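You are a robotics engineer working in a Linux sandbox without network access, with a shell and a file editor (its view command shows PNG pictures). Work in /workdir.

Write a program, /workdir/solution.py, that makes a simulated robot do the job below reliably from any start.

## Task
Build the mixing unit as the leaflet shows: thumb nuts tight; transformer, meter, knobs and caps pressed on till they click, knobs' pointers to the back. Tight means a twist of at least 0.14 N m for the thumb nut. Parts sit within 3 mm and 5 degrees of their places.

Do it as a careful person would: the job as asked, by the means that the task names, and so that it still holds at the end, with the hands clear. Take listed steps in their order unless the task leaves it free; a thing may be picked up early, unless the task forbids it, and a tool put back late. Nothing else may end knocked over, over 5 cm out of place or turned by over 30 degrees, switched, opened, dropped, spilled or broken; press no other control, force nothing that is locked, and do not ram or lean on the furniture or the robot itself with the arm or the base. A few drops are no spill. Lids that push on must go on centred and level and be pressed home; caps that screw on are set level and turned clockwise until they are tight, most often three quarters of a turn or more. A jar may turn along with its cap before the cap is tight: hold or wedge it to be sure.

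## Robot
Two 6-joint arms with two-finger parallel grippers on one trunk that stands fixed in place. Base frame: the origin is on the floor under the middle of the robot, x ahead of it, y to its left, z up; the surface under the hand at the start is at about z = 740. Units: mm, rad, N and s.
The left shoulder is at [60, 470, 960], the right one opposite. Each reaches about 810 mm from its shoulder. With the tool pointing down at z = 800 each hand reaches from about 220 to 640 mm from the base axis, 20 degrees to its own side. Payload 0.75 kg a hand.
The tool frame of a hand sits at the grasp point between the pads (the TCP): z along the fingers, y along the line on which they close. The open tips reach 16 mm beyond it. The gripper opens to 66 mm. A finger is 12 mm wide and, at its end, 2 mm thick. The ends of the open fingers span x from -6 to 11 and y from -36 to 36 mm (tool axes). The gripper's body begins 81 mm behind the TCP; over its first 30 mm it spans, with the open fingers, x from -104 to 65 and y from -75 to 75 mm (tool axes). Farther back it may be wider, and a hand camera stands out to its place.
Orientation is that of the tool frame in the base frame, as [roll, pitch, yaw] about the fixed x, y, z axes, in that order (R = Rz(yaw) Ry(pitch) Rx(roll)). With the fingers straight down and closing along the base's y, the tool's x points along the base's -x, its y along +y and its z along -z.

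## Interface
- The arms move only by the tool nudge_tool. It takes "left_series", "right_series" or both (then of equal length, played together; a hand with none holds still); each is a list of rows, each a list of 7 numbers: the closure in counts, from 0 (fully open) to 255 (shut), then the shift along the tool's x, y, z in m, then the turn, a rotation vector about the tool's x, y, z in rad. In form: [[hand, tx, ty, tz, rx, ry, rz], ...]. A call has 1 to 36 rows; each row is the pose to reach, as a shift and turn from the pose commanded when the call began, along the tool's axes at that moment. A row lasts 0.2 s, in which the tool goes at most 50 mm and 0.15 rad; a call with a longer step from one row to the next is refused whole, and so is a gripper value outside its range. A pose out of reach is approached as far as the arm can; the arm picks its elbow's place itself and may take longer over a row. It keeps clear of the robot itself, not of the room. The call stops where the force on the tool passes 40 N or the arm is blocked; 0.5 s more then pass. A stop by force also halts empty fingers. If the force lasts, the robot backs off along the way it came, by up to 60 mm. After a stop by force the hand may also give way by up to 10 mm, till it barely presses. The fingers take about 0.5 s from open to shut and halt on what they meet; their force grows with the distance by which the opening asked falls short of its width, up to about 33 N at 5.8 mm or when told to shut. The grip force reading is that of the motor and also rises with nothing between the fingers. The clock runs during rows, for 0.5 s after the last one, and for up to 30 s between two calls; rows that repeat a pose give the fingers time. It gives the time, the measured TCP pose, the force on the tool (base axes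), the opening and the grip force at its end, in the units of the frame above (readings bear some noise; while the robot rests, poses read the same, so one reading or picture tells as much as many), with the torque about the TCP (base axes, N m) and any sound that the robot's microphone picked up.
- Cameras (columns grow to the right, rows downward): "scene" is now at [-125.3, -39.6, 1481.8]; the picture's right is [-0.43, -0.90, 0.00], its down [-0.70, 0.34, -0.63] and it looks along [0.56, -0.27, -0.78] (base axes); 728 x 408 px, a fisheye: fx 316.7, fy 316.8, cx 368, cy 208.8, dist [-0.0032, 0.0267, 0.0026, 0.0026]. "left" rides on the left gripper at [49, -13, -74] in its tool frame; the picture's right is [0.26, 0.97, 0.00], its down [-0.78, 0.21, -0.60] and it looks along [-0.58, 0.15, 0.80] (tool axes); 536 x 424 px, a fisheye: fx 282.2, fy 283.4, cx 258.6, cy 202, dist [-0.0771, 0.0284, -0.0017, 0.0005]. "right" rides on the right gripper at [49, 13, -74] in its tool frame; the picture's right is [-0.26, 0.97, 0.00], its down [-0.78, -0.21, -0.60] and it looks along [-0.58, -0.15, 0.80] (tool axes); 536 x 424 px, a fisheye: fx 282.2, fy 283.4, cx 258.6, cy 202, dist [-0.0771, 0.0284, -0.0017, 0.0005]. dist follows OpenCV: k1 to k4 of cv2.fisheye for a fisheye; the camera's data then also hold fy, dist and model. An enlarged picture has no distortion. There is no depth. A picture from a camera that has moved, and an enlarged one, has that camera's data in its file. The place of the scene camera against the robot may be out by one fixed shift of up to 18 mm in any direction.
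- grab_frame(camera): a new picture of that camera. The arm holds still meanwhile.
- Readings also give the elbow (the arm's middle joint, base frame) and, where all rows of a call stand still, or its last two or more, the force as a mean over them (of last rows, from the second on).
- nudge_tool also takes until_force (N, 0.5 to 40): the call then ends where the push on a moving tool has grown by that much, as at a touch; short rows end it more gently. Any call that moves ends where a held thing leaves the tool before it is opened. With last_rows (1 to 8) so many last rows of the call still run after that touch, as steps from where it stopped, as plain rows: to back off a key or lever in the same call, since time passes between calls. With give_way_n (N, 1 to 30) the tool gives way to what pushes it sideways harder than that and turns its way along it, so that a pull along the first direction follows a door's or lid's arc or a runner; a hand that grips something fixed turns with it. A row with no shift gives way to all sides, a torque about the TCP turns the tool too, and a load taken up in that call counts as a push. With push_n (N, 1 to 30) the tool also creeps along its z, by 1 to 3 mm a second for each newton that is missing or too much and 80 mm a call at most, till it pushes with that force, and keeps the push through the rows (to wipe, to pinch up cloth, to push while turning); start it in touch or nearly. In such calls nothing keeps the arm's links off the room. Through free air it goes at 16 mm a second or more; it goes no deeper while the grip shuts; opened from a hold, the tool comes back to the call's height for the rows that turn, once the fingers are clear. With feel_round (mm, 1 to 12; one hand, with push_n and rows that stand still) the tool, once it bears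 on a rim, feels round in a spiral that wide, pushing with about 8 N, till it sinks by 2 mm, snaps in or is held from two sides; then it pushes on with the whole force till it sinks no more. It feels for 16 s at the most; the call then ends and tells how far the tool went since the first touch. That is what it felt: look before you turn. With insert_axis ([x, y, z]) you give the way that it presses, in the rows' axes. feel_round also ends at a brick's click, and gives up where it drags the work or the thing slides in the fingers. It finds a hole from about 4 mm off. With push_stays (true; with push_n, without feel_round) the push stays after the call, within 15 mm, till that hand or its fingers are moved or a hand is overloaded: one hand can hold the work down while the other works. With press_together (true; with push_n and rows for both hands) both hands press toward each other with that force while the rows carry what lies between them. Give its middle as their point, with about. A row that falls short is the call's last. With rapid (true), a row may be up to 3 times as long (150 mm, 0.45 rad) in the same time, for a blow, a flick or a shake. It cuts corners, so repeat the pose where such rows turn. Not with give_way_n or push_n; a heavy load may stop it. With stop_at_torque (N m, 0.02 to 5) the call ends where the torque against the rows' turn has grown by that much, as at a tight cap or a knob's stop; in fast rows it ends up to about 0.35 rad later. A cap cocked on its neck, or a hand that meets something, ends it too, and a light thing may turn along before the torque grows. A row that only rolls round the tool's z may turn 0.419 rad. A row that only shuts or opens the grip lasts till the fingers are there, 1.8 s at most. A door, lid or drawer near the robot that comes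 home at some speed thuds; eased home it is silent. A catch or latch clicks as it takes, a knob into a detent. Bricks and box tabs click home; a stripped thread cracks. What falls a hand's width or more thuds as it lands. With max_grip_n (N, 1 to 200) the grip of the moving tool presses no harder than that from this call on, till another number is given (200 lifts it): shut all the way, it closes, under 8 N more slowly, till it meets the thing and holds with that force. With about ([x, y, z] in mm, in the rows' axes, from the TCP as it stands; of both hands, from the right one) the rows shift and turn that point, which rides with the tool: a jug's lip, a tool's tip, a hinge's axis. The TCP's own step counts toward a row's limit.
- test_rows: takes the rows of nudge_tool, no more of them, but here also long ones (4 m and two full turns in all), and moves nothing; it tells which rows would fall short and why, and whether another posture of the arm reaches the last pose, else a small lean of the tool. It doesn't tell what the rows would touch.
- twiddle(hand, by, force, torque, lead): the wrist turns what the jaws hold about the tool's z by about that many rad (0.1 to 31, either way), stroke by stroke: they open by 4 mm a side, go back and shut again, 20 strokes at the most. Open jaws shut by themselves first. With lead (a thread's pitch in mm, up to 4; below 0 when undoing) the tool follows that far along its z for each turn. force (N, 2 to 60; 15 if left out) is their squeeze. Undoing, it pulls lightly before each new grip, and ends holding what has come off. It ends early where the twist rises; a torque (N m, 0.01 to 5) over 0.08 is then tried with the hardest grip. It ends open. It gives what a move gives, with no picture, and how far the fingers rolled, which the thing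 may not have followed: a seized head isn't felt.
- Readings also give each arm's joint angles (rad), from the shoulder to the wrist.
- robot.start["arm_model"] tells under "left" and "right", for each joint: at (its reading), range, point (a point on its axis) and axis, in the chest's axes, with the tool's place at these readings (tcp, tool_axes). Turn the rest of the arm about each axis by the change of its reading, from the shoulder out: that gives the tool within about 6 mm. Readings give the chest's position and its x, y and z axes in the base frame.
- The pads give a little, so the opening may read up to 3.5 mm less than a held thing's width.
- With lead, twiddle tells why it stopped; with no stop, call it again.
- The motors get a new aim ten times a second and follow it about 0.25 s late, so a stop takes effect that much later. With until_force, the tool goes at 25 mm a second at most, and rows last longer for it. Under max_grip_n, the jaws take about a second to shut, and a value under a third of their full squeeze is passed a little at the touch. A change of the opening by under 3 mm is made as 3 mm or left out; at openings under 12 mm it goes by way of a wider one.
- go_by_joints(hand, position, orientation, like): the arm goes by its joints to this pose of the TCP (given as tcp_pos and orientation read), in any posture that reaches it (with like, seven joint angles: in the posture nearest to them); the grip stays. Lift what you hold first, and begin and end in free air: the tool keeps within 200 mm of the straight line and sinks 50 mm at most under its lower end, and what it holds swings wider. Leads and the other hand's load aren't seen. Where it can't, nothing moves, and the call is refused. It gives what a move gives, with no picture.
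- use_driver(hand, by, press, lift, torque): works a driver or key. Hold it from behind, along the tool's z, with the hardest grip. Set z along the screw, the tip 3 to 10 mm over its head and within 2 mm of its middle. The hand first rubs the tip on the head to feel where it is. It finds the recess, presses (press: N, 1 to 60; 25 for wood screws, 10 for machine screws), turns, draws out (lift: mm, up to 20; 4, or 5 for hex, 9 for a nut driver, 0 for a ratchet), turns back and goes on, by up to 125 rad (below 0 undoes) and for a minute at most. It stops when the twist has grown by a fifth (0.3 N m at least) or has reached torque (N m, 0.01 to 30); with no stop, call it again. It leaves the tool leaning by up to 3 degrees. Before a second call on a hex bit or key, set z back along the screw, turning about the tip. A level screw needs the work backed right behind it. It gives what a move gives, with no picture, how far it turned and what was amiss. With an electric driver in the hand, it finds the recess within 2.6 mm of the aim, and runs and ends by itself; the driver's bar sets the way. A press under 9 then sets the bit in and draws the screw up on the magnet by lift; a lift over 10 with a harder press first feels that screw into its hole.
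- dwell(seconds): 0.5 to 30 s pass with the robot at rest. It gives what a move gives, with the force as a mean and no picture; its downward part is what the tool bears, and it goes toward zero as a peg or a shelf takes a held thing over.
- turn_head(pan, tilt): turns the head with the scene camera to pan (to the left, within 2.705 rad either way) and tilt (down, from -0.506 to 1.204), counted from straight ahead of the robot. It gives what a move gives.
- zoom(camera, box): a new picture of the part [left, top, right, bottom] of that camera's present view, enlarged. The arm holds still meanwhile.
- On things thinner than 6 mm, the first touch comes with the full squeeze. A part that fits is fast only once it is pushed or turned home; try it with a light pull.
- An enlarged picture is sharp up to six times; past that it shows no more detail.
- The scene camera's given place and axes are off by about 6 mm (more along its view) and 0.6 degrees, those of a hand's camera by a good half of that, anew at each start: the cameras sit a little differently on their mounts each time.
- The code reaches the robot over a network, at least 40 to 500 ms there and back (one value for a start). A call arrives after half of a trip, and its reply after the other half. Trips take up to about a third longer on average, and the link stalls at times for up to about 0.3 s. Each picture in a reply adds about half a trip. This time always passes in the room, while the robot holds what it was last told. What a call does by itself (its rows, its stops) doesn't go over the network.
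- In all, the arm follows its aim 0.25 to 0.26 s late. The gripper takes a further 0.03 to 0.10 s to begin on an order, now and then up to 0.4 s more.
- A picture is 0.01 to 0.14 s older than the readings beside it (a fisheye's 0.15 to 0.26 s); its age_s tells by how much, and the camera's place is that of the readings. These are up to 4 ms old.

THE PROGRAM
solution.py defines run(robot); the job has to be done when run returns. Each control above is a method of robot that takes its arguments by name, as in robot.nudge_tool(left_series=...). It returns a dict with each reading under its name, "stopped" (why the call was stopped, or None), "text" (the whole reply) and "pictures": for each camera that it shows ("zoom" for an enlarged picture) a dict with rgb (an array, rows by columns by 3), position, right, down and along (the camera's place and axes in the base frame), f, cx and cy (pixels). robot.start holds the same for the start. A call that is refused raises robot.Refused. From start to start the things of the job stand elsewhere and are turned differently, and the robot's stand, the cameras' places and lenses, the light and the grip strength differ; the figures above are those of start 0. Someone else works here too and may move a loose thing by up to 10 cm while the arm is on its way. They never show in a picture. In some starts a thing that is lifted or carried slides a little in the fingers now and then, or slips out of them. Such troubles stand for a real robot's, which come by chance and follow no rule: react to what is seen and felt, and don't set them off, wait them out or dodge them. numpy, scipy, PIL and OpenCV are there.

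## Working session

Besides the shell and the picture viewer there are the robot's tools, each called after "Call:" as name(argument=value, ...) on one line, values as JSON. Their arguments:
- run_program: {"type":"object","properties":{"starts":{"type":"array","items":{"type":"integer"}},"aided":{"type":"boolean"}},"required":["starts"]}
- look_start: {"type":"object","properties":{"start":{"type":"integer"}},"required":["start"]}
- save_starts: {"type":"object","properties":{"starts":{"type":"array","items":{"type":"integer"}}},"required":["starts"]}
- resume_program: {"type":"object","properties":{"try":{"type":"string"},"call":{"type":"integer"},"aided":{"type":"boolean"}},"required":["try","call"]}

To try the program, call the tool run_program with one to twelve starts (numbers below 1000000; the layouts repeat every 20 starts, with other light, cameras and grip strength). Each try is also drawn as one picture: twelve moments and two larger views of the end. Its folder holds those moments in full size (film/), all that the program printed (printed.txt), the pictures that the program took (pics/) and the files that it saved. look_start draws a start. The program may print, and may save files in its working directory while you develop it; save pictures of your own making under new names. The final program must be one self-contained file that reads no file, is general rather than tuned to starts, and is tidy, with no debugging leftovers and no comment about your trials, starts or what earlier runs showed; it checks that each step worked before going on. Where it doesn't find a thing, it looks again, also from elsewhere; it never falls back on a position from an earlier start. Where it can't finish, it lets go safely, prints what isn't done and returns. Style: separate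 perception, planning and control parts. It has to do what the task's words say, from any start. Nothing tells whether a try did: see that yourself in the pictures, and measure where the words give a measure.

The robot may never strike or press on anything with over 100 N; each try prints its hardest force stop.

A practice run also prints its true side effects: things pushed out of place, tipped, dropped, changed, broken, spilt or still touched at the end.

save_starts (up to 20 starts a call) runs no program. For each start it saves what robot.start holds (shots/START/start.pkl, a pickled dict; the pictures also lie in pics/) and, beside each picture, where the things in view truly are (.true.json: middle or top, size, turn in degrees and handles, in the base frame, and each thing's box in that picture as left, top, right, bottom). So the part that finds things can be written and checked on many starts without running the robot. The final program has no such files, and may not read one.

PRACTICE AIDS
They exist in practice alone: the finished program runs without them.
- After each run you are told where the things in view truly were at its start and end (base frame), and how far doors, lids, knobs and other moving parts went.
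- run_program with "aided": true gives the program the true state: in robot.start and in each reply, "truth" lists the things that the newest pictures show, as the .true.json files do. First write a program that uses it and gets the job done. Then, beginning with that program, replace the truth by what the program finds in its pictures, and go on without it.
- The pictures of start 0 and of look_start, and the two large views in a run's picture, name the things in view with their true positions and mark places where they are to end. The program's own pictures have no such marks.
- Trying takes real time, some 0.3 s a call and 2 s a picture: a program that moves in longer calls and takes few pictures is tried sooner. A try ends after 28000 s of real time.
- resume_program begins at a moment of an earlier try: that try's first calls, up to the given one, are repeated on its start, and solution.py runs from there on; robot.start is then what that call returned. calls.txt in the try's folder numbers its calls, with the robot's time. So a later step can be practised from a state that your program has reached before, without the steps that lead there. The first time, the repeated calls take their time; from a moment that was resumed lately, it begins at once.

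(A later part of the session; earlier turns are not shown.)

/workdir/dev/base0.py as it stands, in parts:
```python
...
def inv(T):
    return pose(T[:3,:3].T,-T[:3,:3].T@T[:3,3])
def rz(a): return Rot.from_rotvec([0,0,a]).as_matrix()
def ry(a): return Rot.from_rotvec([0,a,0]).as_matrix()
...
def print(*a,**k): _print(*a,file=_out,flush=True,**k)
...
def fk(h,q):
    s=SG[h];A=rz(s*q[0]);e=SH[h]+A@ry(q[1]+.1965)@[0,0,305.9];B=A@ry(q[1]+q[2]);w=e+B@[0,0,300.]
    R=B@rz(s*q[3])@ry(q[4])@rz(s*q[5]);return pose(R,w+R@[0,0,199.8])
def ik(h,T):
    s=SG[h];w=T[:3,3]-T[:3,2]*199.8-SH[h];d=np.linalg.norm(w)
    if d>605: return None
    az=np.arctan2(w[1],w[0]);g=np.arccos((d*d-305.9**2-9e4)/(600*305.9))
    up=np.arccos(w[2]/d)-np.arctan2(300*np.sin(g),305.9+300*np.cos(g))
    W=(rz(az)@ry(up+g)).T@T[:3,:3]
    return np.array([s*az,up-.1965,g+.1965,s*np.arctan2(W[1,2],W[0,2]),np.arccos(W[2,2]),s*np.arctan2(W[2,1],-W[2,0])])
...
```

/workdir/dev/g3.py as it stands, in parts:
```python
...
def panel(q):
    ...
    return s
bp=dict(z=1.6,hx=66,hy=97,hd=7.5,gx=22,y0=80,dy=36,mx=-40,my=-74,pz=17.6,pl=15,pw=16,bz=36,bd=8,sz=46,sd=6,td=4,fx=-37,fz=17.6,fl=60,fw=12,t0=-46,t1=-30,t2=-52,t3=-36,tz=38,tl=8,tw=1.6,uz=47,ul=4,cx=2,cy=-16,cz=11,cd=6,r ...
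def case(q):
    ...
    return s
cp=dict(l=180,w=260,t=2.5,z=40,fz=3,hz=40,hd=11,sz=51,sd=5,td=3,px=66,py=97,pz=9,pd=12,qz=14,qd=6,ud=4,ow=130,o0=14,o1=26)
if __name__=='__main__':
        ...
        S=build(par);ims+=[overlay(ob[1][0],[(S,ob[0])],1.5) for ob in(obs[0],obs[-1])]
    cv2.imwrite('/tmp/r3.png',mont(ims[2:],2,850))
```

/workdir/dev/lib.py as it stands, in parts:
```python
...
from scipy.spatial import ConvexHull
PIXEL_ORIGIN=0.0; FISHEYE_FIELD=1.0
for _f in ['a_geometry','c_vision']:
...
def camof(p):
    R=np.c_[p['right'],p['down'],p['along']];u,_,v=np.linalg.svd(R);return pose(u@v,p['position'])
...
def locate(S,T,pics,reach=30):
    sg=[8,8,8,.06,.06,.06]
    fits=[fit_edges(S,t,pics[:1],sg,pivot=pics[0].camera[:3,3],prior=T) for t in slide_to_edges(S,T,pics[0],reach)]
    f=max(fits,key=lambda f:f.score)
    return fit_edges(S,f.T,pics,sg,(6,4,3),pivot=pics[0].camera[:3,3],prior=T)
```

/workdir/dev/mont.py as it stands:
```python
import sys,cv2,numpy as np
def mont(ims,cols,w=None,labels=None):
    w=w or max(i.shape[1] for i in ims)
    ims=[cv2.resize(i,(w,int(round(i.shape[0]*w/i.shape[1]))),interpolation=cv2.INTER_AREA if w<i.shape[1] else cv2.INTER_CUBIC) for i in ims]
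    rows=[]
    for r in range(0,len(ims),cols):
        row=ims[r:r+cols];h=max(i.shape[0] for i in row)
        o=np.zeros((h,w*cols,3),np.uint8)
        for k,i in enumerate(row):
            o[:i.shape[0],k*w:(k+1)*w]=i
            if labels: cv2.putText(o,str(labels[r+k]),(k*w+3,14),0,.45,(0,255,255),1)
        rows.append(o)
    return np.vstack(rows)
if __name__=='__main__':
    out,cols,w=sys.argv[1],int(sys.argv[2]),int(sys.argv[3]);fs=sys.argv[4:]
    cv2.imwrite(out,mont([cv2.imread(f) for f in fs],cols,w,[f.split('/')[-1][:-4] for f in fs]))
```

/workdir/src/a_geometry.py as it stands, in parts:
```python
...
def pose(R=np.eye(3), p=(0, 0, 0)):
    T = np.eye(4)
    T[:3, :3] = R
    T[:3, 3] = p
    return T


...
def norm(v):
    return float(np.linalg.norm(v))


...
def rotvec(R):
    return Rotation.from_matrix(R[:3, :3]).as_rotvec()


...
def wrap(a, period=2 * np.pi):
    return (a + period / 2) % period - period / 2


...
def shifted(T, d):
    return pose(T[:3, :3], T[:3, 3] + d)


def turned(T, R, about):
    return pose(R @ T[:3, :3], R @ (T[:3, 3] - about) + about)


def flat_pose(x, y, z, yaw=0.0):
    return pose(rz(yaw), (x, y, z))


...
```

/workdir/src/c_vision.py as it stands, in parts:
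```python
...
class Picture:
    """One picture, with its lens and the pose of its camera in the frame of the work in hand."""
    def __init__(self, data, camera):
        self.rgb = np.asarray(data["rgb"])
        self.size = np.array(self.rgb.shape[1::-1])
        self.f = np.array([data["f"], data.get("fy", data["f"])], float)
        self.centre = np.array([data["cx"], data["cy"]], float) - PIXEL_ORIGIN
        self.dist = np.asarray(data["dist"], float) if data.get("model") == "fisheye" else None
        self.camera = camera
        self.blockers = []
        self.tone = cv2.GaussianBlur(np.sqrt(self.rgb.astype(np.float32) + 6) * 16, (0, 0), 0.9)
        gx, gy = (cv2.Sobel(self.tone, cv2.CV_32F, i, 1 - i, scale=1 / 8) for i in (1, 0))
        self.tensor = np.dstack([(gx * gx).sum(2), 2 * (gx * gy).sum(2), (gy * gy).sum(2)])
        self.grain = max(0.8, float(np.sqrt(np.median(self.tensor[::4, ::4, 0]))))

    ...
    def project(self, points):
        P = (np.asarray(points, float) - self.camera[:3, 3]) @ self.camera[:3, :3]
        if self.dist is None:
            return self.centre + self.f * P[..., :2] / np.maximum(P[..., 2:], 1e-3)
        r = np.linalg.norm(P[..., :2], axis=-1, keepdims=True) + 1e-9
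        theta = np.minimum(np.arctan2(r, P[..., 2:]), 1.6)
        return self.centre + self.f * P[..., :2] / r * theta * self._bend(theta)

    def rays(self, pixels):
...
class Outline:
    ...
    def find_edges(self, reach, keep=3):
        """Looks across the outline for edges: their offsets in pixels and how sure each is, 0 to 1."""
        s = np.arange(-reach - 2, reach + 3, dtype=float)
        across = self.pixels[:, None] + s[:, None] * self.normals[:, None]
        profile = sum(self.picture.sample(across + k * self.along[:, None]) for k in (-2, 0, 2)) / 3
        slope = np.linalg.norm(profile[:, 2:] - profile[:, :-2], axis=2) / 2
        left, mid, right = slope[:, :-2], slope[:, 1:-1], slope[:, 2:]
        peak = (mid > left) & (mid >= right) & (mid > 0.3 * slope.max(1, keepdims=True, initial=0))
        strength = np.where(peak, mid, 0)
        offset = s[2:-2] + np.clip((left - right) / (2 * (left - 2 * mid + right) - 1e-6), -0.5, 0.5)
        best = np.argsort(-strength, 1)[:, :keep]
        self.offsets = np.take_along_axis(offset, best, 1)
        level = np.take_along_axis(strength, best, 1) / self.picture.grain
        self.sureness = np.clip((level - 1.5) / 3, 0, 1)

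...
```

```bash
cd /workdir/dev; python3 - <<'EOF'
import re
s=open('../src/c_vision.py').read()
s=s.replace("""        self.tone = cv2.GaussianBlur(np.sqrt(self.rgb.astype(np.float32) + 6) * 16, (0, 0), 0.9)
        gx, gy = (cv2.Sobel(self.tone, cv2.CV_32F, i, 1 - i, scale=1 / 8) for i in (1, 0))
""","""        self.tone = cv2.GaussianBlur(self.rgb.astype(np.float32), (0, 0), 0.9)
        even = np.sqrt(self.tone + 10) * 20
        gx, gy = (cv2.Sobel(even, cv2.CV_32F, i, 1 - i, scale=1 / 8) for i in (1, 0))
""")
s=s.replace("""        slope = np.linalg.norm(profile[:, 2:] - profile[:, :-2], axis=2) / 2
        left, mid, right = slope[:, :-2], slope[:, 1:-1], slope[:, 2:]
        peak = (mid > left) & (mid >= right) & (mid > 0.3 * slope.max(1, keepdims=True, initial=0))
        strength = np.where(peak, mid, 0)
""","""        slopes = (profile[:, 2:] - profile[:, :-2]) / 2
        slope = np.linalg.norm(slopes, axis=2)
        left, mid, right = slope[:, :-2], slope[:, 1:-1], slope[:, 2:]
        strength = np.linalg.norm(slopes[:, 1:-1] * 10 / np.sqrt(profile[:, 2:-2] + 10), axis=2)
        strength *= (mid > left) & (mid >= right) & (strength > 0.25 * strength.max(1, keepdims=True))
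""")
open('../src/c_vision.py','w').write(s)
s=open('g3.py').read()
s=s.replace("cx=2,cy=-16","cx=3,cy=-12").replace("ow=130,o0=14,o1=26","ow=120,o0=12,o1=25").replace("cv2.imwrite('/tmp/r3.png'","0 and cv2.imwrite('/tmp/r3.png'")
open('g3.py','w').write(s)
EOF
python3 g3.py | grep -v 'cam err'; sed -i 's/PIXEL_ORIGIN=0.0/PIXEL_ORIGIN=float(os.environ.get("PO",0))/' lib.py; PO=0.5 python3 g3.py | grep scores
python3 - <<'EOF'
from lib import *
L=pickle.load(open('../runs/006_start1/log.pkl','rb'))
z=[l['pic']['rgb'][...,::-1] for l in L if l['tag']=='gripper'];f=[l['pic']['rgb'][...,::-1] for l in L if l['tag']=='fing' and 'dist' not in l['pic']]
print([l['state']['right_opening'] for l in L if l['tag']=='fing'])
g=lambda i:(255*(i/255.)**.6).astype(np.uint8)
cv2.imwrite('/tmp/r4.png',np.vstack([mont([g(i) for i in z],4,450),mont([g(i) for i in (f[0],f[2],f[3],f[4])],4,450)]))
EOF
```

```text
hx=76.93(0.05) hy=116.91(0.05) hd=5.89(0.06) y0=79.95(0.03) dy=35.99(0.01) gx=21.97(0.05) gd=10.17(0.05) sx=-39.99(0.05) sl=51.77(0.10) sw=4.60(0.03) ax=50.39(0.03) al=14.00(0.05) aw=28.03(0.05) bx=-75.75(0.03) bl=8.29(0.04) oy=-0.27(0.03) mx=-40.00(0.08) my=-73.93(0.08) wx=27.93(0.05) wy=-73.90(0.05) wl=26.57(0.09) ww=34.52(0.09) lx=31.82(0.04) ly=116.85(0.04) ld=8.07(0.05)
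scores [0.87 0.92 0.98]
hx=66.06(0.04) hy=97.05(0.04) hd=7.14(0.05) gx=22.47(0.03) y0=80.17(0.02) dy=36.03(0.01) mx=-39.62(0.03) my=-73.97(0.02) pz=16.69(0.03) pl=15.71(0.04) pw=15.57(0.02) bz=34.91(0.04) bd=8.10(0.02) sz=45.23(0.03) sd=5.66(0.04) td=3.67(0.05) fx=-37.61(0.03) fz=18.67(0.03) fl=59.67(0.04) fw=11.57(0.01) t0=-46.27(0.05) t1=-30.71(0.05) t2=-52.65(0.05) t3=-36.60(0.05) tz=38.22(0.05) tl=9.01(0.06) tw=2.13(0.02) uz=47.87(0.06) ul=4.23(0.07) cx=4.17(0.04) cy=-12.09(0.02) cz=10.95(0.05) cd=5.52(0.03) rx=58.21(0.06) ry=26.10(0.04) rz=8.40(0.06) rd=28.79(0.06) ri=22.30(0.08) wx=28.11(0.04) wy=-74.01(0.02) wl=30.55(0.06) ww=38.63(0.04) wt=2.81(0.03) wg=10.18(0.07) wz=9.15(0.04)
scores [0.71 0.65 0.67 0.59 0.83]
l=179.27(0.03) w=259.05(0.04) t=2.26(0.01) z=37.58(0.05) fz=0.80(0.05) hz=38.31(0.07) hd=10.27(0.03) sz=49.42(0.09) sd=4.84(0.05) td=3.05(0.05) px=66.00(0.03) py=97.00(0.02) pz=6.21(0.07) pd=11.70(0.04) qz=11.28(0.08) qd=5.90(0.11) ud=5.50(0.07) ow=119.86(0.13) o0=11.48(0.06) o1=26.34(0.07)
scores [0.62 0.71 0.73 0.82]
scores [0.87 0.92 0.98]
scores [0.71 0.65 0.67 0.59 0.83]
scores [0.62 0.71 0.73 0.83]
[65.9, 65.9, 50.9, 50.9, 34.9, 34.9, 19.8, 19.8, 0.0, 0.0]
```

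View /tmp/r4.png

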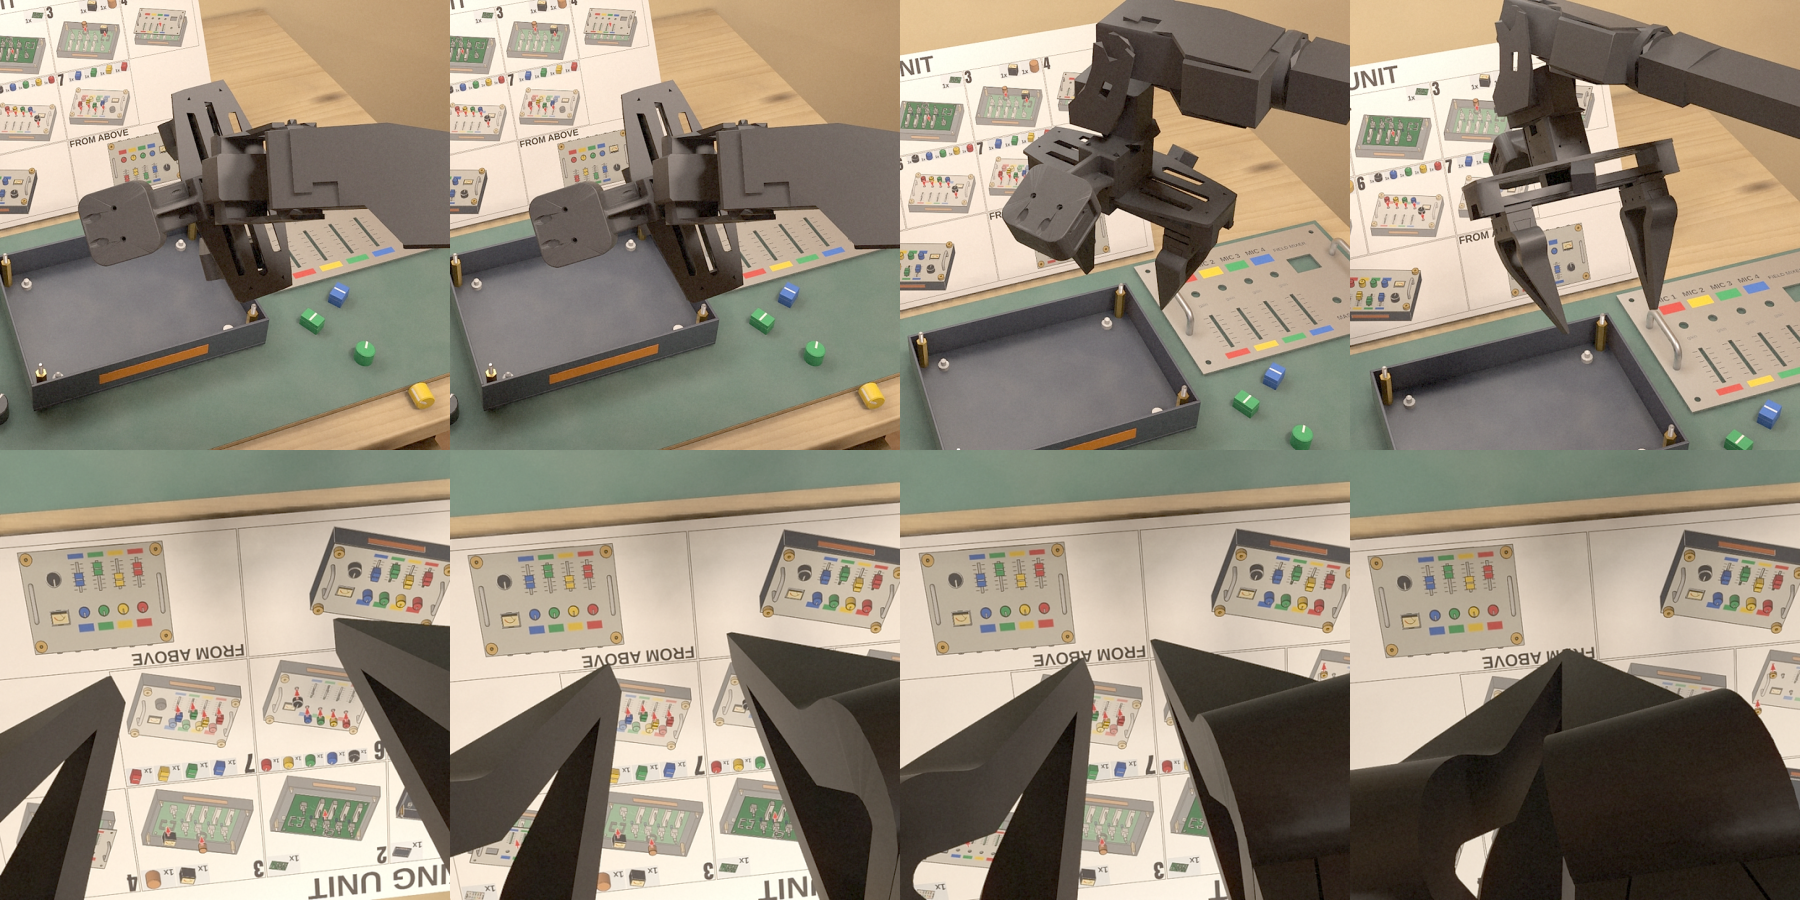

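```bash
cd /workdir/dev; cat > g4.py <<'EOF'
from lib import *
import g3,base0
L=pickle.load(open('../runs/006_start1/log.pkl','rb'))
SP=g3.panel({**g3.pp,'ax':50.4,'bx':-75.75,'oy':-.27,'hd':6,'gd':10.2});SC=g3.case({**g3.cp,'z':39,'hz':40,'fz':2.5,'pz':8,'qz':13,'ow':120,'o0':13,'o1':28,'hd':10.3,'l':179.3,'w':259.2,'t':2.3})
D=[]
for l in L:
    if l['tag'][0] in 'sdr':
        p=Picture(l['pic'],camof(l['pic']));S,T0=(SC,flat_pose(471,-249,748)) if l['tag']=='r1' else (SP,flat_pose(529,-548,748))
        f=locate(S,T0,[p],25);C=T0@inv(f.T)@p.camera;st=l['state']
        M=pose(Rotation.from_euler('xyz',st['right_orientation']).as_matrix(),st['right_tcp_pos'])
        D.append(dict(tag=l['tag'],C=C,Cr=p.camera,M=M,cmd=l['cmd']['right'],q=np.delete(st['right_joint angles'],2),score=f.score,F=st['right_contact_force']))
pickle.dump(D,open('d4.pkl','wb'))
X=inv(D[0]['M'])@D[0]['Cr'];print(X)
def near(q,r):
    q=q.copy()
    if abs(wrap(q[3]-r[3]))>1.6: q[3]+=np.pi;q[4]*=-1;q[5]+=np.pi
    return r+wrap(q-r)
for d in D[:60]:
    T=d['C']@inv(X);qc=near(base0.ik('right',d['cmd']),d['q'])
    print(d['tag'],'cmd',d['cmd'][:3,3]-D[0]['cmd'][:3,3],'read',d['M'][:3,3]-D[0]['M'][:3,3],'true',T[:3,3]-(D[0]['C']@inv(X))[:3,3],'qr-qc',((d['q']-qc)*1000).round().astype(int))
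EOF
python3 g4.py | tr -s ' '
```

```text
[[ -0.26 -0.77 -0.58 47.86]
 [ 0.97 -0.2 -0.15 13.55]
 [ 0. -0.6 0.8 -73.71]
 [ 0. 0. 0. 1. ]]
s cmd [0. 0. 0.] read [0. 0. 0.] true [0. 0. 0.] qr-qc [ 1 5 10 -2 -3 6]
s0 cmd [2. 0. 0.] read [ 1.2 -0.1 -1.5] true [ 1.22 -0.22 -1.53] qr-qc [ 3 7 12 -2 -7 6]
s0 cmd [4. 0. 0.] read [ 2.8 -0.3 -1.4] true [ 2.8 -0.5 -1.27] qr-qc [ 2 6 15 -2 -6 5]
s0 cmd [6. 0. 0.] read [ 4.3 -0.6 -0.9] true [ 4.34 -0.76 -1.01] qr-qc [ 1 5 16 -2 -7 4]
s0 cmd [8. 0. 0.] read [ 5.7 -1. -0.8] true [ 5.82 -1.02 -0.79] qr-qc [ 0 2 19 -2 -6 3]
s0 cmd [10. 0. 0.] read [ 8.5 -1.3 -0.5] true [ 8.38 -1.46 -0.6 ] qr-qc [-1 4 16 -2 -5 2]
s0 cmd [12. 0. 0.] read [10.9 -1.6 -0.6] true [10.79 -1.85 -0.74] qr-qc [-1 6 13 -2 -5 2]
s0 cmd [10. 0. 0.] read [11. -1.5 -0.6] true [10.85 -1.67 -0.78] qr-qc [-1 11 3 -2 -1 2]
s0 cmd [8. 0. 0.] read [ 9.3 -1.2 -2.2] true [ 9.18 -1.35 -2.27] qr-qc [ 0 16 0 -2 1 3]
s0 cmd [6. 0. 0.] read [ 6.4 -0.9 -4.9] true [ 6.46 -0.86 -4.74] qr-qc [ 1 22 0 -2 0 4]
s0 cmd [4. 0. 0.] read [ 4.2 -0.4 -6.6] true [ 4.16 -0.46 -6.84] qr-qc [ 2 26 1 -2 0 5]
s0 cmd [2. 0. 0.] read [ 2.2 0.2 -8.8] true [ 2.11 -0.12 -8.55] qr-qc [ 3 32 -2 -2 0 4]
s0 cmd [0. 0. 0.] read [-0.8 0.7 -9.2] true [-0.88 0.37 -9.16] qr-qc [ 3 31 2 -2 -1 4]
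s0 cmd [-2. 0. 0.] read [-2.6 0.2 -8.9] true [-2.62 0.18 -8.89] qr-qc [ 2 31 0 -2 -1 4]
s0 cmd [-4. 0. 0.] read [-4.4 0.6 -8.5] true [-4.57 0.53 -8.56] qr-qc [ 3 31 2 -2 -2 5]
s0 cmd [-6. 0. 0.] read [-7.2 0.7 -9. ] true [-7.02 0.61 -9.14] qr-qc [ 4 32 2 -2 -1 4]
s0 cmd [-4. 0. 0.] read [-7.2 0.7 -8.8] true [-6.99 0.59 -8.89] qr-qc [ 3 26 11 -2 -5 3]
s0 cmd [-2. 0. 0.] read [-6.2 0.7 -7.6] true [-6.02 0.42 -7.75] qr-qc [ 2 21 16 -2 -6 2]
s0 cmd [0. 0. 0.] read [-3.2 0.1 -5.5] true [-3.3 -0.07 -5.43] qr-qc [ 1 14 17 -2 -6 1]
s1 cmd [0. 2. 0.] read [-2.8 1. -5.1] true [-2.86 0.68 -5.18] qr-qc [-1 15 14 -2 -5 0]
s1 cmd [0. 4. 0.] read [-2.3 2.6 -5.2] true [-2.32 2.57 -5.01] qr-qc [-3 16 12 -2 -5 -1]
s1 cmd [0. 6. 0.] read [-1.9 4.9 -5. ] true [-1.86 4.62 -4.94] qr-qc [-2 17 11 -2 -4 2]
s1 cmd [0. 8. 0.] read [-1.4 6.9 -4.7] true [-1.45 6.77 -4.85] qr-qc [-1 18 9 -2 -3 0]
s1 cmd [ 0. 10. 0.] read [-1.3 8.2 -4.8] true [-1.21 7.91 -4.79] qr-qc [-2 18 8 -2 -3 0]
s1 cmd [ 0. 12. 0.] read [-1. 10.3 -4.4] true [-0.83 10.28 -4.72] qr-qc [-2 19 6 -2 -2 0]
s1 cmd [ 0. 10. 0.] read [-1. 10.3 -4.4] true [-0.86 10.27 -4.67] qr-qc [ 3 18 8 -2 -3 5]
s1 cmd [0. 8. 0.] read [-1. 8.4 -4.5] true [-1.07 8.39 -4.54] qr-qc [ 2 18 9 -2 -3 6]
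s1 cmd [0. 6. 0.] read [-1.2 6.7 -4.5] true [-1.27 6.47 -4.44] qr-qc [ 4 17 11 -2 -4 5]
s1 cmd [0. 4. 0.] read [-1.5 4.5 -4.3] true [-1.48 4.46 -4.34] qr-qc [ 2 16 12 -2 -5 6]
s1 cmd [0. 2. 0.] read [-1.6 2.7 -4.4] true [-1.69 2.41 -4.23] qr-qc [ 2 15 12 -2 -5 6]
s1 cmd [0. 0. 0.] read [-1.8 0.4 -3.9] true [-1.95 0.2 -4.1 ] qr-qc [ 1 14 14 -2 -6 3]
s1 cmd [ 0. -2. 0.] read [-2.3 -1.8 -4. ] true [-2.11 -1.67 -3.94] qr-qc [ 2 13 15 -2 -6 4]
s1 cmd [ 0. -4. 0.] read [-2. -2.8 -3.7] true [-2.07 -2.81 -3.79] qr-qc [ 3 12 15 -2 -7 5]
s1 cmd [ 0. -6. 0.] read [-2.2 -4.9 -3.5] true [-2.18 -4.8 -3.66] qr-qc [ 5 11 17 -2 -7 5]
s1 cmd [ 0. -4. 0.] read [-1.9 -4.8 -3.4] true [-1.95 -4.77 -3.53] qr-qc [ 0 12 13 -2 -7 1]
s1 cmd [ 0. -2. 0.] read [-1.6 -3.3 -3.3] true [-1.53 -3.44 -3.47] qr-qc [-1 13 11 -2 -6 -1]
s1 cmd [0. 0. 0.] read [-1.3 -1.9 -3.4] true [-1.15 -2.12 -3.41] qr-qc [-4 14 10 -2 -5 -3]
s2 cmd [0. 0. 2.] read [-1.2 -1.7 -3.2] true [-1.11 -1.94 -3.31] qr-qc [ -3 18 11 -2 -10 -1]
s2 cmd [0. 0. 4.] read [-2. -1.6 -3. ] true [-2.01 -1.6 -3.1 ] qr-qc [-3 21 12 -2 -9 -1]
s2 cmd [0. 0. 6.] read [-3.2 -1.3 -2.7] true [-3.32 -1.34 -2.76] qr-qc [-3 25 13 -2 -7 -1]
s2 cmd [0. 0. 8.] read [-3.7 -1.1 -2.3] true [-3.83 -1.2 -2.45] qr-qc [-3 27 15 -2 -8 -1]
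s2 cmd [ 0. 0. 10.] read [-4.8 -0.9 -1.6] true [-4.74 -0.98 -1.92] qr-qc [-3 30 15 -2 -7 -1]
s2 cmd [ 0. 0. 12.] read [-4.8 -0.6 -0.9] true [-4.78 -0.73 -1.06] qr-qc [-3 32 15 -2 -7 -1]
s2 cmd [ 0. 0. 10.] read [-4.4 -0.7 0.1] true [-4.52 -0.74 -0.22] qr-qc [-3 27 13 -2 -2 -1]
s2 cmd [0. 0. 8.] read [-3.6 -0.9 0. ] true [-3.57 -0.92 0.12] qr-qc [-3 24 11 -2 1 -1]
s2 cmd [0. 0. 6.] read [-1.9 -1.2 0.4] true [-2.03 -1.19 0.22] qr-qc [-3 20 7 -2 -1 -1]
s2 cmd [0. 0. 4.] read [-1.4 -1.3 0.4] true [-1.44 -1.3 0.25] qr-qc [-3 16 6 -2 2 -1]
s2 cmd [0. 0. 2.] read [-0.6 -1.3 0.2] true [-0.34 -1.51 0.17] qr-qc [-3 13 6 -2 1 -1]
s2 cmd [0. 0. 0.] read [ 0.4 -1.5 0.2] true [ 0.54 -1.64 -0.03] qr-qc [-3 9 5 -2 1 -1]
s2 cmd [ 0. 0. -2.] read [ 1.6 -1.8 -0.2] true [ 1.44 -1.8 -0.26] qr-qc [-3 5 3 -2 0 -1]
s2 cmd [ 0. 0. -4.] read [ 2.1 -2. -1.2] true [ 2.03 -1.88 -1.41] qr-qc [-3 4 4 -2 -2 -1]
s2 cmd [ 0. 0. -6.] read [ 1.8 -1.8 -2.3] true [ 1.61 -1.81 -2.58] qr-qc [-3 1 4 -2 0 -1]
s2 cmd [ 0. 0. -4.] read [ 1.6 -1.7 -2.5] true [ 1.4 -1.79 -2.8 ] qr-qc [-3 4 6 -2 -5 -1]
s2 cmd [ 0. 0. -2.] read [ 0.7 -1.7 -3. ] true [ 0.62 -1.67 -2.9 ] qr-qc [-3 8 7 -2 -7 -1]
s2 cmd [0. 0. 0.] read [-0.5 -1.3 -2.8] true [-0.54 -1.45 -2.85] qr-qc [-3 12 9 -2 -5 -1]
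dwell cmd [0. 0. 0.] read [-0.3 -1.3 -2.6] true [-0.35 -1.45 -2.7 ] qr-qc [-3 14 9 -2 -5 -1]
dwell cmd [0. 0. 0.] read [-0.2 -1.3 -2.5] true [-0.22 -1.45 -2.6 ] qr-qc [-3 14 9 -2 -5 -1]
dwell cmd [0. 0. 0.] read [-0.1 -1.3 -2.4] true [-0.12 -1.44 -2.51] qr-qc [-1 14 7 -2 -3 -1]
r0 cmd [ 11.94 45.5 100.24] read [10.2 43.8 86.7] true [11.21 42.92 86.33] qr-qc [-2 32 17 0 -4 -2]
r0 cmd [ -13.95 -105.39 81.69] read [ -14.2 -105.8 79.7] true [ -15.2 -105.1 81.1] qr-qc [ 0 4 18 -8 -8 3]
```

```bash
cd /workdir/dev; cat > g5.py <<'EOF'
from lib import *
import base0
from scipy.optimize import least_squares
D=pickle.load(open('d4.pkl','rb'))
X0=inv(D[0]['M'])@D[0]['Cr']
def near(q,r):
    q=q.copy()
    if abs(wrap(q[3]-r[3]))>1.6: q[3]+=np.pi;q[4]*=-1;q[5]+=np.pi
    return r+wrap(q-r)
R=[d for d in D if d['tag'][0]=='r' and d['score']>.45]+D[:1]
print(len(R),np.array([d['score'] for d in D if d['tag'][0]=='r']))
def frames(q):
    A=rz(q[0]);s=np.array([60,-470,960.]);e=s+A@ry(q[1]+.1965)@[0,0,305.9];B=A@ry(q[1]+q[2]);w=e+B@[0,0,300.];C=B@rz(q[3]);R=C@ry(q[4])
    return np.array([s,s,e,w,w,w]),np.array([EZ,A[:,1],A[:,1],B[:,2],C[:,1],R[:,2]]),R@rz(q[5])
def grav(q):
    P,A,Rt=frames(q);w=P[3]
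    ms=[(.8,(P[1]+P[2])/2,1),(.9,(P[2]+w)/2,2),(.9,w+Rt@[-15,0,90],5)]
    return np.array([sum(np.cross((c-P[j])/1000,[0,0,-9.81*m])@A[j] for m,c,k in ms if k>=j) for j in range(6)])
for d in R: d['qq']=near(base0.ik('right',d['M']),d['q']);d['g']=grav(d['qq']);d['qc']=near(base0.ik('right',d['cmd']),d['q'])
dT=lambda v:pose(rot(v[3:]/1000),v[:3])
def res(v,mode):
    out=[]
    for d in R:
        dq=v[:6]+(v[15:21]*d['g'] if mode>0 else 0)+(v[27:33]*np.tanh(d['g']/.05) if mode>2 else 0)
        B=dT(v[21:27]) if mode>1 else np.eye(4);S=pose(p=[60,-470,960])
        C=S@B@inv(S)@base0.fk('right',d['qq']+dq/1000)@X0@dT(v[6:12])
        Ct=d['C'] if d['tag']!='r1' else turned(shifted(d['C'],[v[12],v[13],v[33]]),rz(v[14]/1000),np.array([471,-249,748]))
        out.append(np.r_[C[:3,3]-Ct[:3,3],rotvec(C@inv(Ct))*200])
    return np.r_[np.ravel(out),v*.01]
for mode in range(4):
    r=least_squares(res,np.zeros(34),args=(mode,),loss='soft_l1');e=r.fun[:-34].reshape(-1,6);v=r.x
    print(mode,'rms',np.sqrt((e**2).mean(0)),'max',abs(e).max(0),'\n off',v[:6],'X',v[6:12],'case',v[12:15],v[33],'\n comp',v[15:21],'base',v[21:27],'bl',v[27:33])
print(np.c_[[d['g'] for d in R],[(d['qq']-d['qc'])*1000 for d in R]].round(1)[:22])
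EOF
python3 g5.py | tr -s ' '
```

```text
46 [0.89 0.96 0.71 0.91 0.9 0.65 0.94 0.88 0.71 0.88 0.89 0.71 0.92 0.97 0.76 0.88 0.96 0.67 0.88 0.95 0.67 0.9 0.89 0.69 0.9 0.92 0.66 0.87 0.92 0.57 0.9
 0.89 0.64 0.97 0.92 0.64 0.89 0.92 0.67 0.88 0.9 0.74 0.94 0.92 0.65]
0 rms [1.2 1.03 1.04 0.58 0.57 0.32] max [2.67 3.97 2.16 1.25 2.02 0.92] 
 off [ 2.64 12.02 -15.28 0.23 26.17 -24.58] X [ 0.28 0.94 -0.08 0.58 16.19 -18.18] case [-4.3 3.73 -0.61] 2.5495155525927813 
 comp [-0. 0. 0. 0. 0. 0.] base [0. 0. 0. 0. 0. 0.] bl [0. 0. 0. 0. 0. 0.]
1 rms [1.08 0.95 0.54 0.73 0.67 0.19] max [2.5 3.42 1.18 2.39 1.83 0.46] 
 off [ 2.85 22.8 -0.36 -0.42 26.49 -24.22] X [ 0.31 0.9 -0.33 0.57 16.28 -17.66] case [-4.1 3.94 -0.55] 2.6022172206850285 
 comp [ 0. -1.24 -4.59 -5.61 -1.46 24.42] base [0. 0. 0. 0. 0. 0.] bl [0. 0. 0. 0. 0. 0.]
2 rms [0.42 0.47 0.4 0.39 0.36 0.18] max [1.56 1.6 1.21 1.33 1.19 0.57] 
 off [ -0.18 -7. 6.26 0.7 25.15 -26.17] X [ 0.31 0.72 -1.12 -1.81 17.9 -18.76] case [-1.83 1.44 -0.74] 2.384085927629948 
 comp [-0. 0.04 -1.44 -1.82 -1.98 3.9 ] base [ 5.42 0.55 -2.01 -2.07 6.41 -0.32] bl [0. 0. 0. 0. 0. 0.]
3 rms [0.42 0.47 0.4 0.39 0.36 0.18] max [1.56 1.59 1.21 1.36 1.21 0.56] 
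 off [ -0.24 -3.53 3.1 0.71 25.18 -26.16] X [ 0.32 0.72 -1.12 -1.85 17.92 -18.77] case [-1.82 1.43 -0.79] 2.38893566471178 
 comp [ 0. 0.04 -1.42 -3.18 -2.19 15.83] base [ 5.43 0.55 -2.01 -2.06 6.48 -0.28] bl [ 0. -3.53 3.1 0.33 0.05 -0.85]
[[ 0. 7.5 3.8 0.1 0.1 -0. -1.1 31.4 16.6 -1.2 -3.6 -0.5]
 [ 0. 7.8 3.6 -0.4 -0.2 0. -0. 4.3 17.1 -6.3 -7. 3.4]
 [ 0. 6.3 3.8 0.2 0.1 -0. 5. 1.2 21.9 -2.4 -6. 7.9]
 [ 0. 6.8 3.5 -0.2 0.1 0. -1.9 7.7 18.4 2.1 -7.9 -6.5]
 [ 0. 4.8 3.5 0.1 0.3 -0. -1.1 21.3 -2.2 7.6 5.5 -2.2]
 [ 0. 7.6 3.6 0.2 -0. -0. 3.4 2.4 19.4 -4.7 -3.9 4.7]
 [ 0. 5.1 3.2 0.2 0.1 -0.1 -1.7 31.7 -4.4 5.9 -4.9 -1. ]
 [ 0. 6.1 3.5 0.3 0.1 -0. -0.3 2.3 15.1 2.4 0.3 -3.4]
 [ 0. 6. 3.6 -0.1 0.2 -0. -4.7 4.4 14.8 -0.9 -2.3 -6.2]
 [ 0. 7.5 3.5 0.2 -0.1 -0. -4.1 8.2 9.5 7.8 1.5 -5.6]
 [ 0. 7.9 3.8 -0.1 -0. 0. 0.6 3.7 17.5 -3.7 -3.7 1.4]
 [ 0. 7.5 3.8 0.1 0.1 0. 0. 0.2 18.4 4.5 3.4 -5.2]
 [ 0. 7.8 3.8 -0.1 -0. 0. 2. 5.5 12.2 0.6 -1.3 8.3]
 [ 0. 5.6 3.5 -0.1 0.2 -0. 0.9 26.4 0. 1. 3.9 -1.7]
 [ 0. 4.7 3.2 0.2 0. -0.1 0.9 3. 17.1 4.6 -7.6 -0.3]
 [ 0. 7.8 3.8 -0.3 -0.1 0. -3.9 1.5 20.7 -6.4 -5.5 -8.6]
 [ 0. 9.8 3.6 -0.4 -0.4 0. -0.1 7.4 14.2 -3. -3.8 2.7]
 [ 0. 9.7 3.8 -0.2 -0.2 -0. -0.2 5.5 15.5 -6. -0.8 -1.2]
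 [ 0. 8.8 3.7 -0.1 -0.1 0. -4.1 35.1 8.4 2.7 -2. 1.1]
 [ 0. 4.9 3.7 0. 0.4 0.1 0.3 24.7 -1.3 3.1 6. -2.9]
 [ 0. 4.3 3. 0.2 0.2 0. -1. 5.7 11.5 -7.3 1.5 12.5]
 [ 0. 8.3 3.4 0.4 -0.2 -0.1 -1. 4.3 17.7 4.7 -4.8 -1.1]]
```

```bash
cd /workdir/dev; cat > g6.py <<'EOF'
from lib import *
from scipy.optimize import least_squares
L=[l for l in pickle.load(open('../runs/006_start1/log.pkl','rb')) if l['tag']=='fing']
def rel(l,h='right'):
    st=l.get('state',l);M=pose(Rotation.from_euler('xyz',st[h+'_orientation']).as_matrix(),st[h+'_tcp_pos']);return inv(M)@camof(l['pic'] if 'pic' in l else l['pictures'][h])
P=[Picture(l['pic'],rel(l)) for l in L];O=[l['state']['right_opening'] for l in L]
k=536/450
def tri(ob):
    r=least_squares(lambda X:np.concatenate([P[i].project([X[0],s*(X[1]+O[i]/2),X[2]])-np.array(u)*k for i,s,u in ob]),[0,0,10.]);print(r.x,abs(r.fun).max())
tri([(1,-1,(111,227)),(1,1,(335,169)),(5,-1,(162,213)),(5,1,(278,183))])
tri([(1,-1,(125,255)),(1,1,(336,200)),(5,-1,(171,241))])
tri([(1,-1,(97,277)),(1,1,(361,217)),(5,-1,(152,265))])
def onface(i,s,u,z=None):
    d=P[i].rays(np.array(u)*k);c=P[i].camera[:3,3];return c+d*(s*O[i]/2-c[1])/d[1]
for u in[(92,449),(68,449),(22,449)]: print(onface(1,-1,u))
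for u in[(448,430),(449,375),(449,300),(449,255)]: print(onface(1,1,u))
g=lambda i:(255*(i[...,::-1]/255.)**.55).astype(np.uint8)
cv2.imwrite('/tmp/r5.png',mont([g(L[i]['pic']['rgb']) for i in(0,4,6,8)],2,804))
EOF
python3 g6.py
```

```text
[11.39 -1.57 12.01] 4.156224933471378
[ 5.17 -3.47  6.55] 3.3185620306271346
[ 7.92 -1.64 -7.59] 2.32013869004561
[-13.61 -32.95 -38.19]
[ -6.67 -32.95 -41.46]
[  3.54 -32.95 -46.28]
[-11.29  32.95 -44.45]
[  0.13  32.95 -42.27]
[ 12.51  32.95 -39.56]
[ 18.81  32.95 -38.18]
```

View /tmp/r5.png

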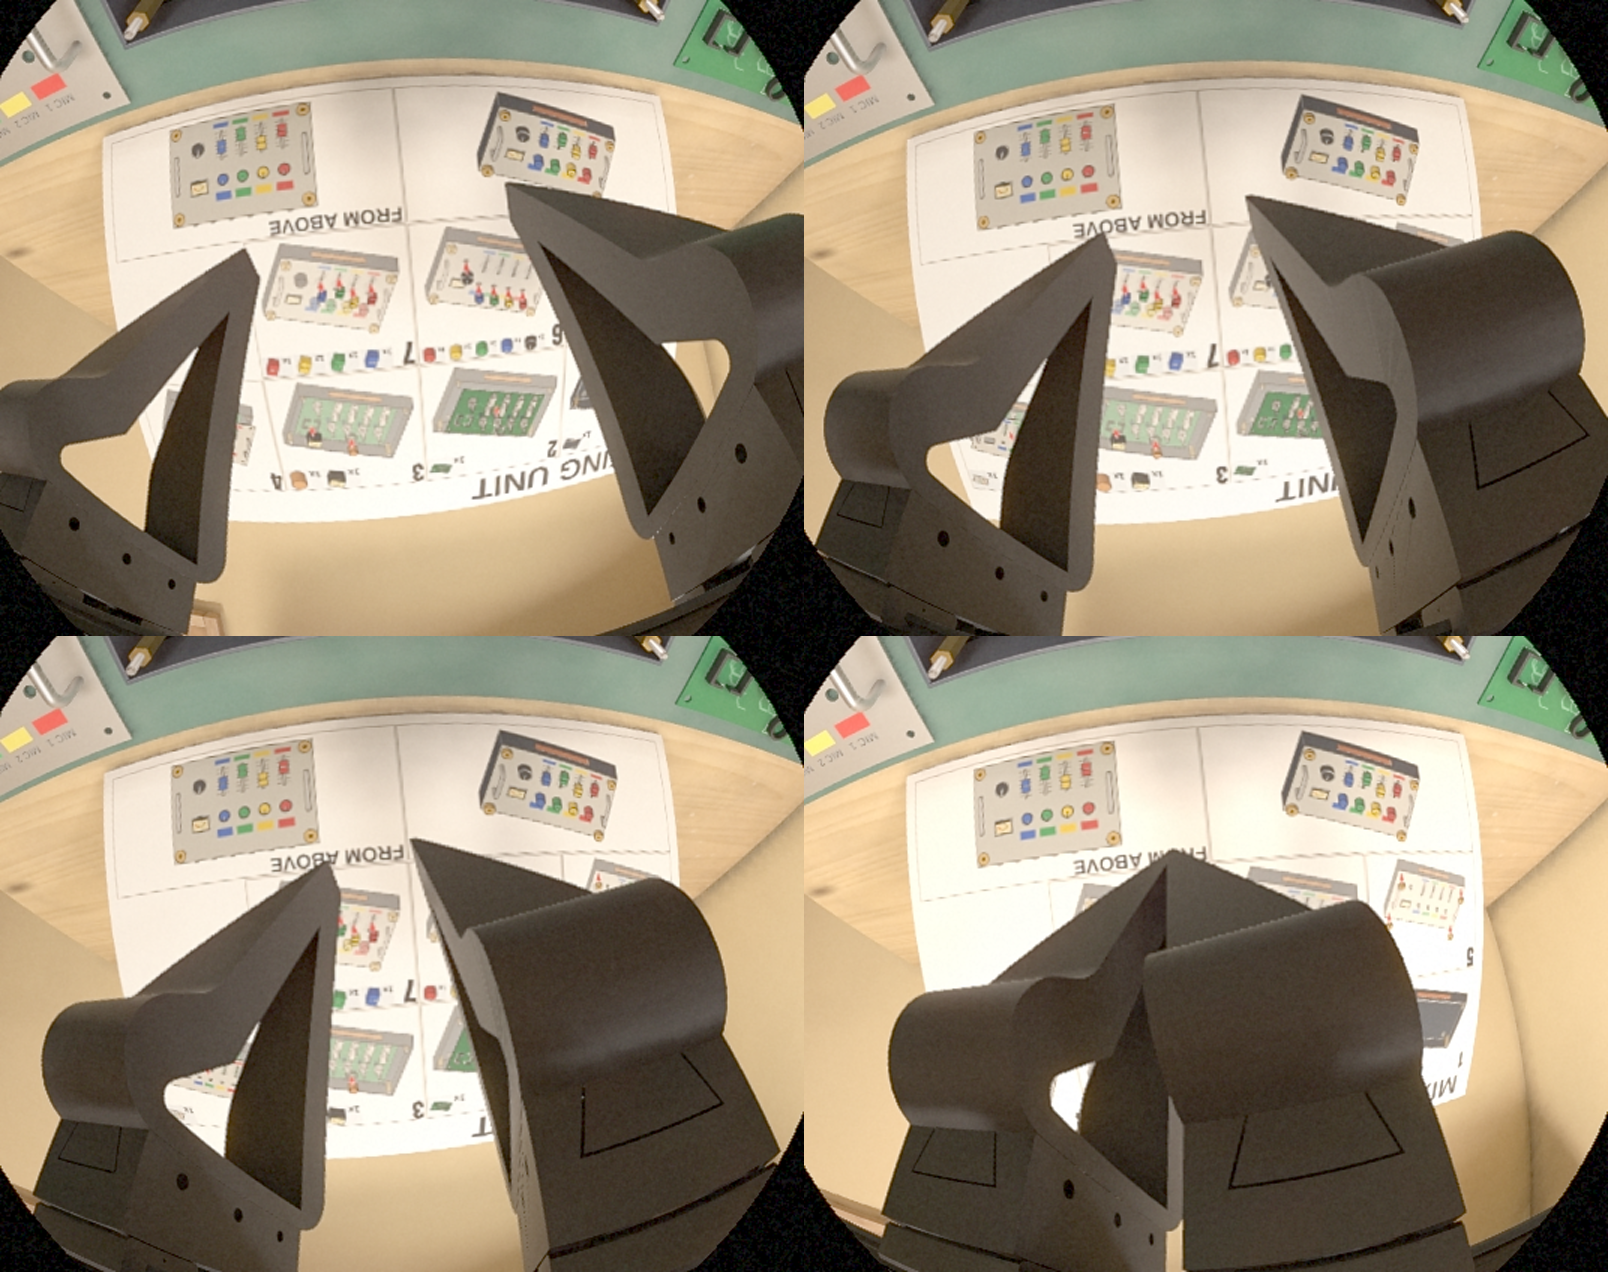

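```bash
cd /workdir/dev; cat > g7.py <<'EOF'
from lib import *
from scipy.optimize import least_squares
import io,contextlib
with contextlib.redirect_stdout(io.StringIO()): from g6 import L,P,O,rel
ob={'A':[(0,-1,246,249),(0,1,506,183),(4,-1,1105,233),(4,1,1246,196),(6,-1,331,861),(6,1,411,839)],
'B':[(0,-1,258,276),(0,1,510,215),(4,-1,1116,262),(6,-1,340,893)],
'apex':[(0,-1,229,313),(0,1,539,241),(4,-1,1090,302),(6,-1,319,931)],
'base':[(0,-1,197,566),(0,1,648,514),(4,-1,1067,570),(4,1,1362,540),(6,-1,301,1209),(8,-1,1166,1209)],
'h1':[(0,-1,74,523),(0,1,741,453),(4,-1,943,538),(6,-1,182,1181),(8,-1,1069,1189)],
'h2':[(0,-1,126,558),(0,1,701,505),(4,-1,999,573),(4,1,1412,507),(6,-1,238,1215),(8,-1,1117,1220)],
'h3':[(0,-1,171,584),(0,1,672,538),(4,-1,1044,596),(4,1,1392,548),(6,-1,280,1237),(8,-1,1151,1239)],
'kink':[(0,-1,126,432),(0,1,661,342),(4,-1,999,430),(6,-1,235,1061)],
'neck':[(0,-1,96,380),(0,1,652,259),(4,1,1340,288),(8,-1,1090,976)],
'bulb_out':[(4,-1,845,377),(6,-1,70,1006),(4,1,1515,231),(6,1,655,879),(8,1,1360,902)],
'bulb_in':[(4,1,1362,275),(6,1,472,928),(8,1,1150,953)],
'root':[(4,-1,811,558),(6,-1,35,1195),(6,1,779,1152),(8,1,1465,1212),(8,-1,878,1208)],
}
C0=P[0].camera.copy()
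def f(v):
    C=pose(rot(v[3:6]/100)@C0[:3,:3],C0[:3,3]+v[:3]);p=P[0];p.camera=C;out=[v[:3]/3,v[3:6]/.6]
    for n,(k,o) in enumerate(ob.items()):
        X=v[7+3*n:10+3*n]
        for i,s,u,w in o:
            out.append((p.project([X[0],s*(X[1]+O[i]/2*(1+0*v[6])),X[2]])-((np.array([u%804,w%636])+.5)/1.5-.5))*(1 if n<8 else .1))
    return np.concatenate(out)
r=least_squares(f,np.r_[np.zeros(7),np.tile([0,0,-20.],len(ob))],loss='soft_l1');print(r.x[:7],np.abs(r.fun).max(),np.median(np.abs(r.fun)))
for n,k in enumerate(ob): print(k,r.x[7+3*n:10+3*n])
print(r.fun[6:].reshape(-1,2).round(1).tolist()[:20])
EOF
python3 g7.py
```

```text
[ -0.     0.92  -0.    -0.61   0.    -0.35 -34.85] 23.566438583711317 0.3143906532175669
A [ 9.02  0.05 17.78]
B [ 0.81 -0.13 16.61]
apex [ 2.39  2.46 -0.56]
base [-15.39   6.7  -53.82]
h1 [ 14.15   6.6  -60.77]
h2 [ -0.64   9.35 -59.83]
h3 [-12.41   8.88 -59.96]
kink [ 10.09   7.2  -40.64]
neck [ 21.1    5.4  -38.32]
bulb_out [ 28.42  23.45 -45.35]
bulb_in [ 28.39   5.83 -46.51]
root [ 20.84  24.92 -69.51]
[[0.1, -0.9], [-0.0, 1.0], [-0.2, -0.8], [0.3, 0.8], [-0.9, -0.7], [-0.1, 0.7], [-0.1, -0.1], [0.5, 1.5], [-0.1, -0.1], [0.2, -1.5], [-0.5, 0.6], [2.2, 2.1], [0.8, -1.5], [0.2, -1.8], [-0.7, -1.5], [0.3, -0.3], [0.9, 0.7], [0.1, 1.8], [1.7, -0.1], [-0.9, -0.4]]
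```

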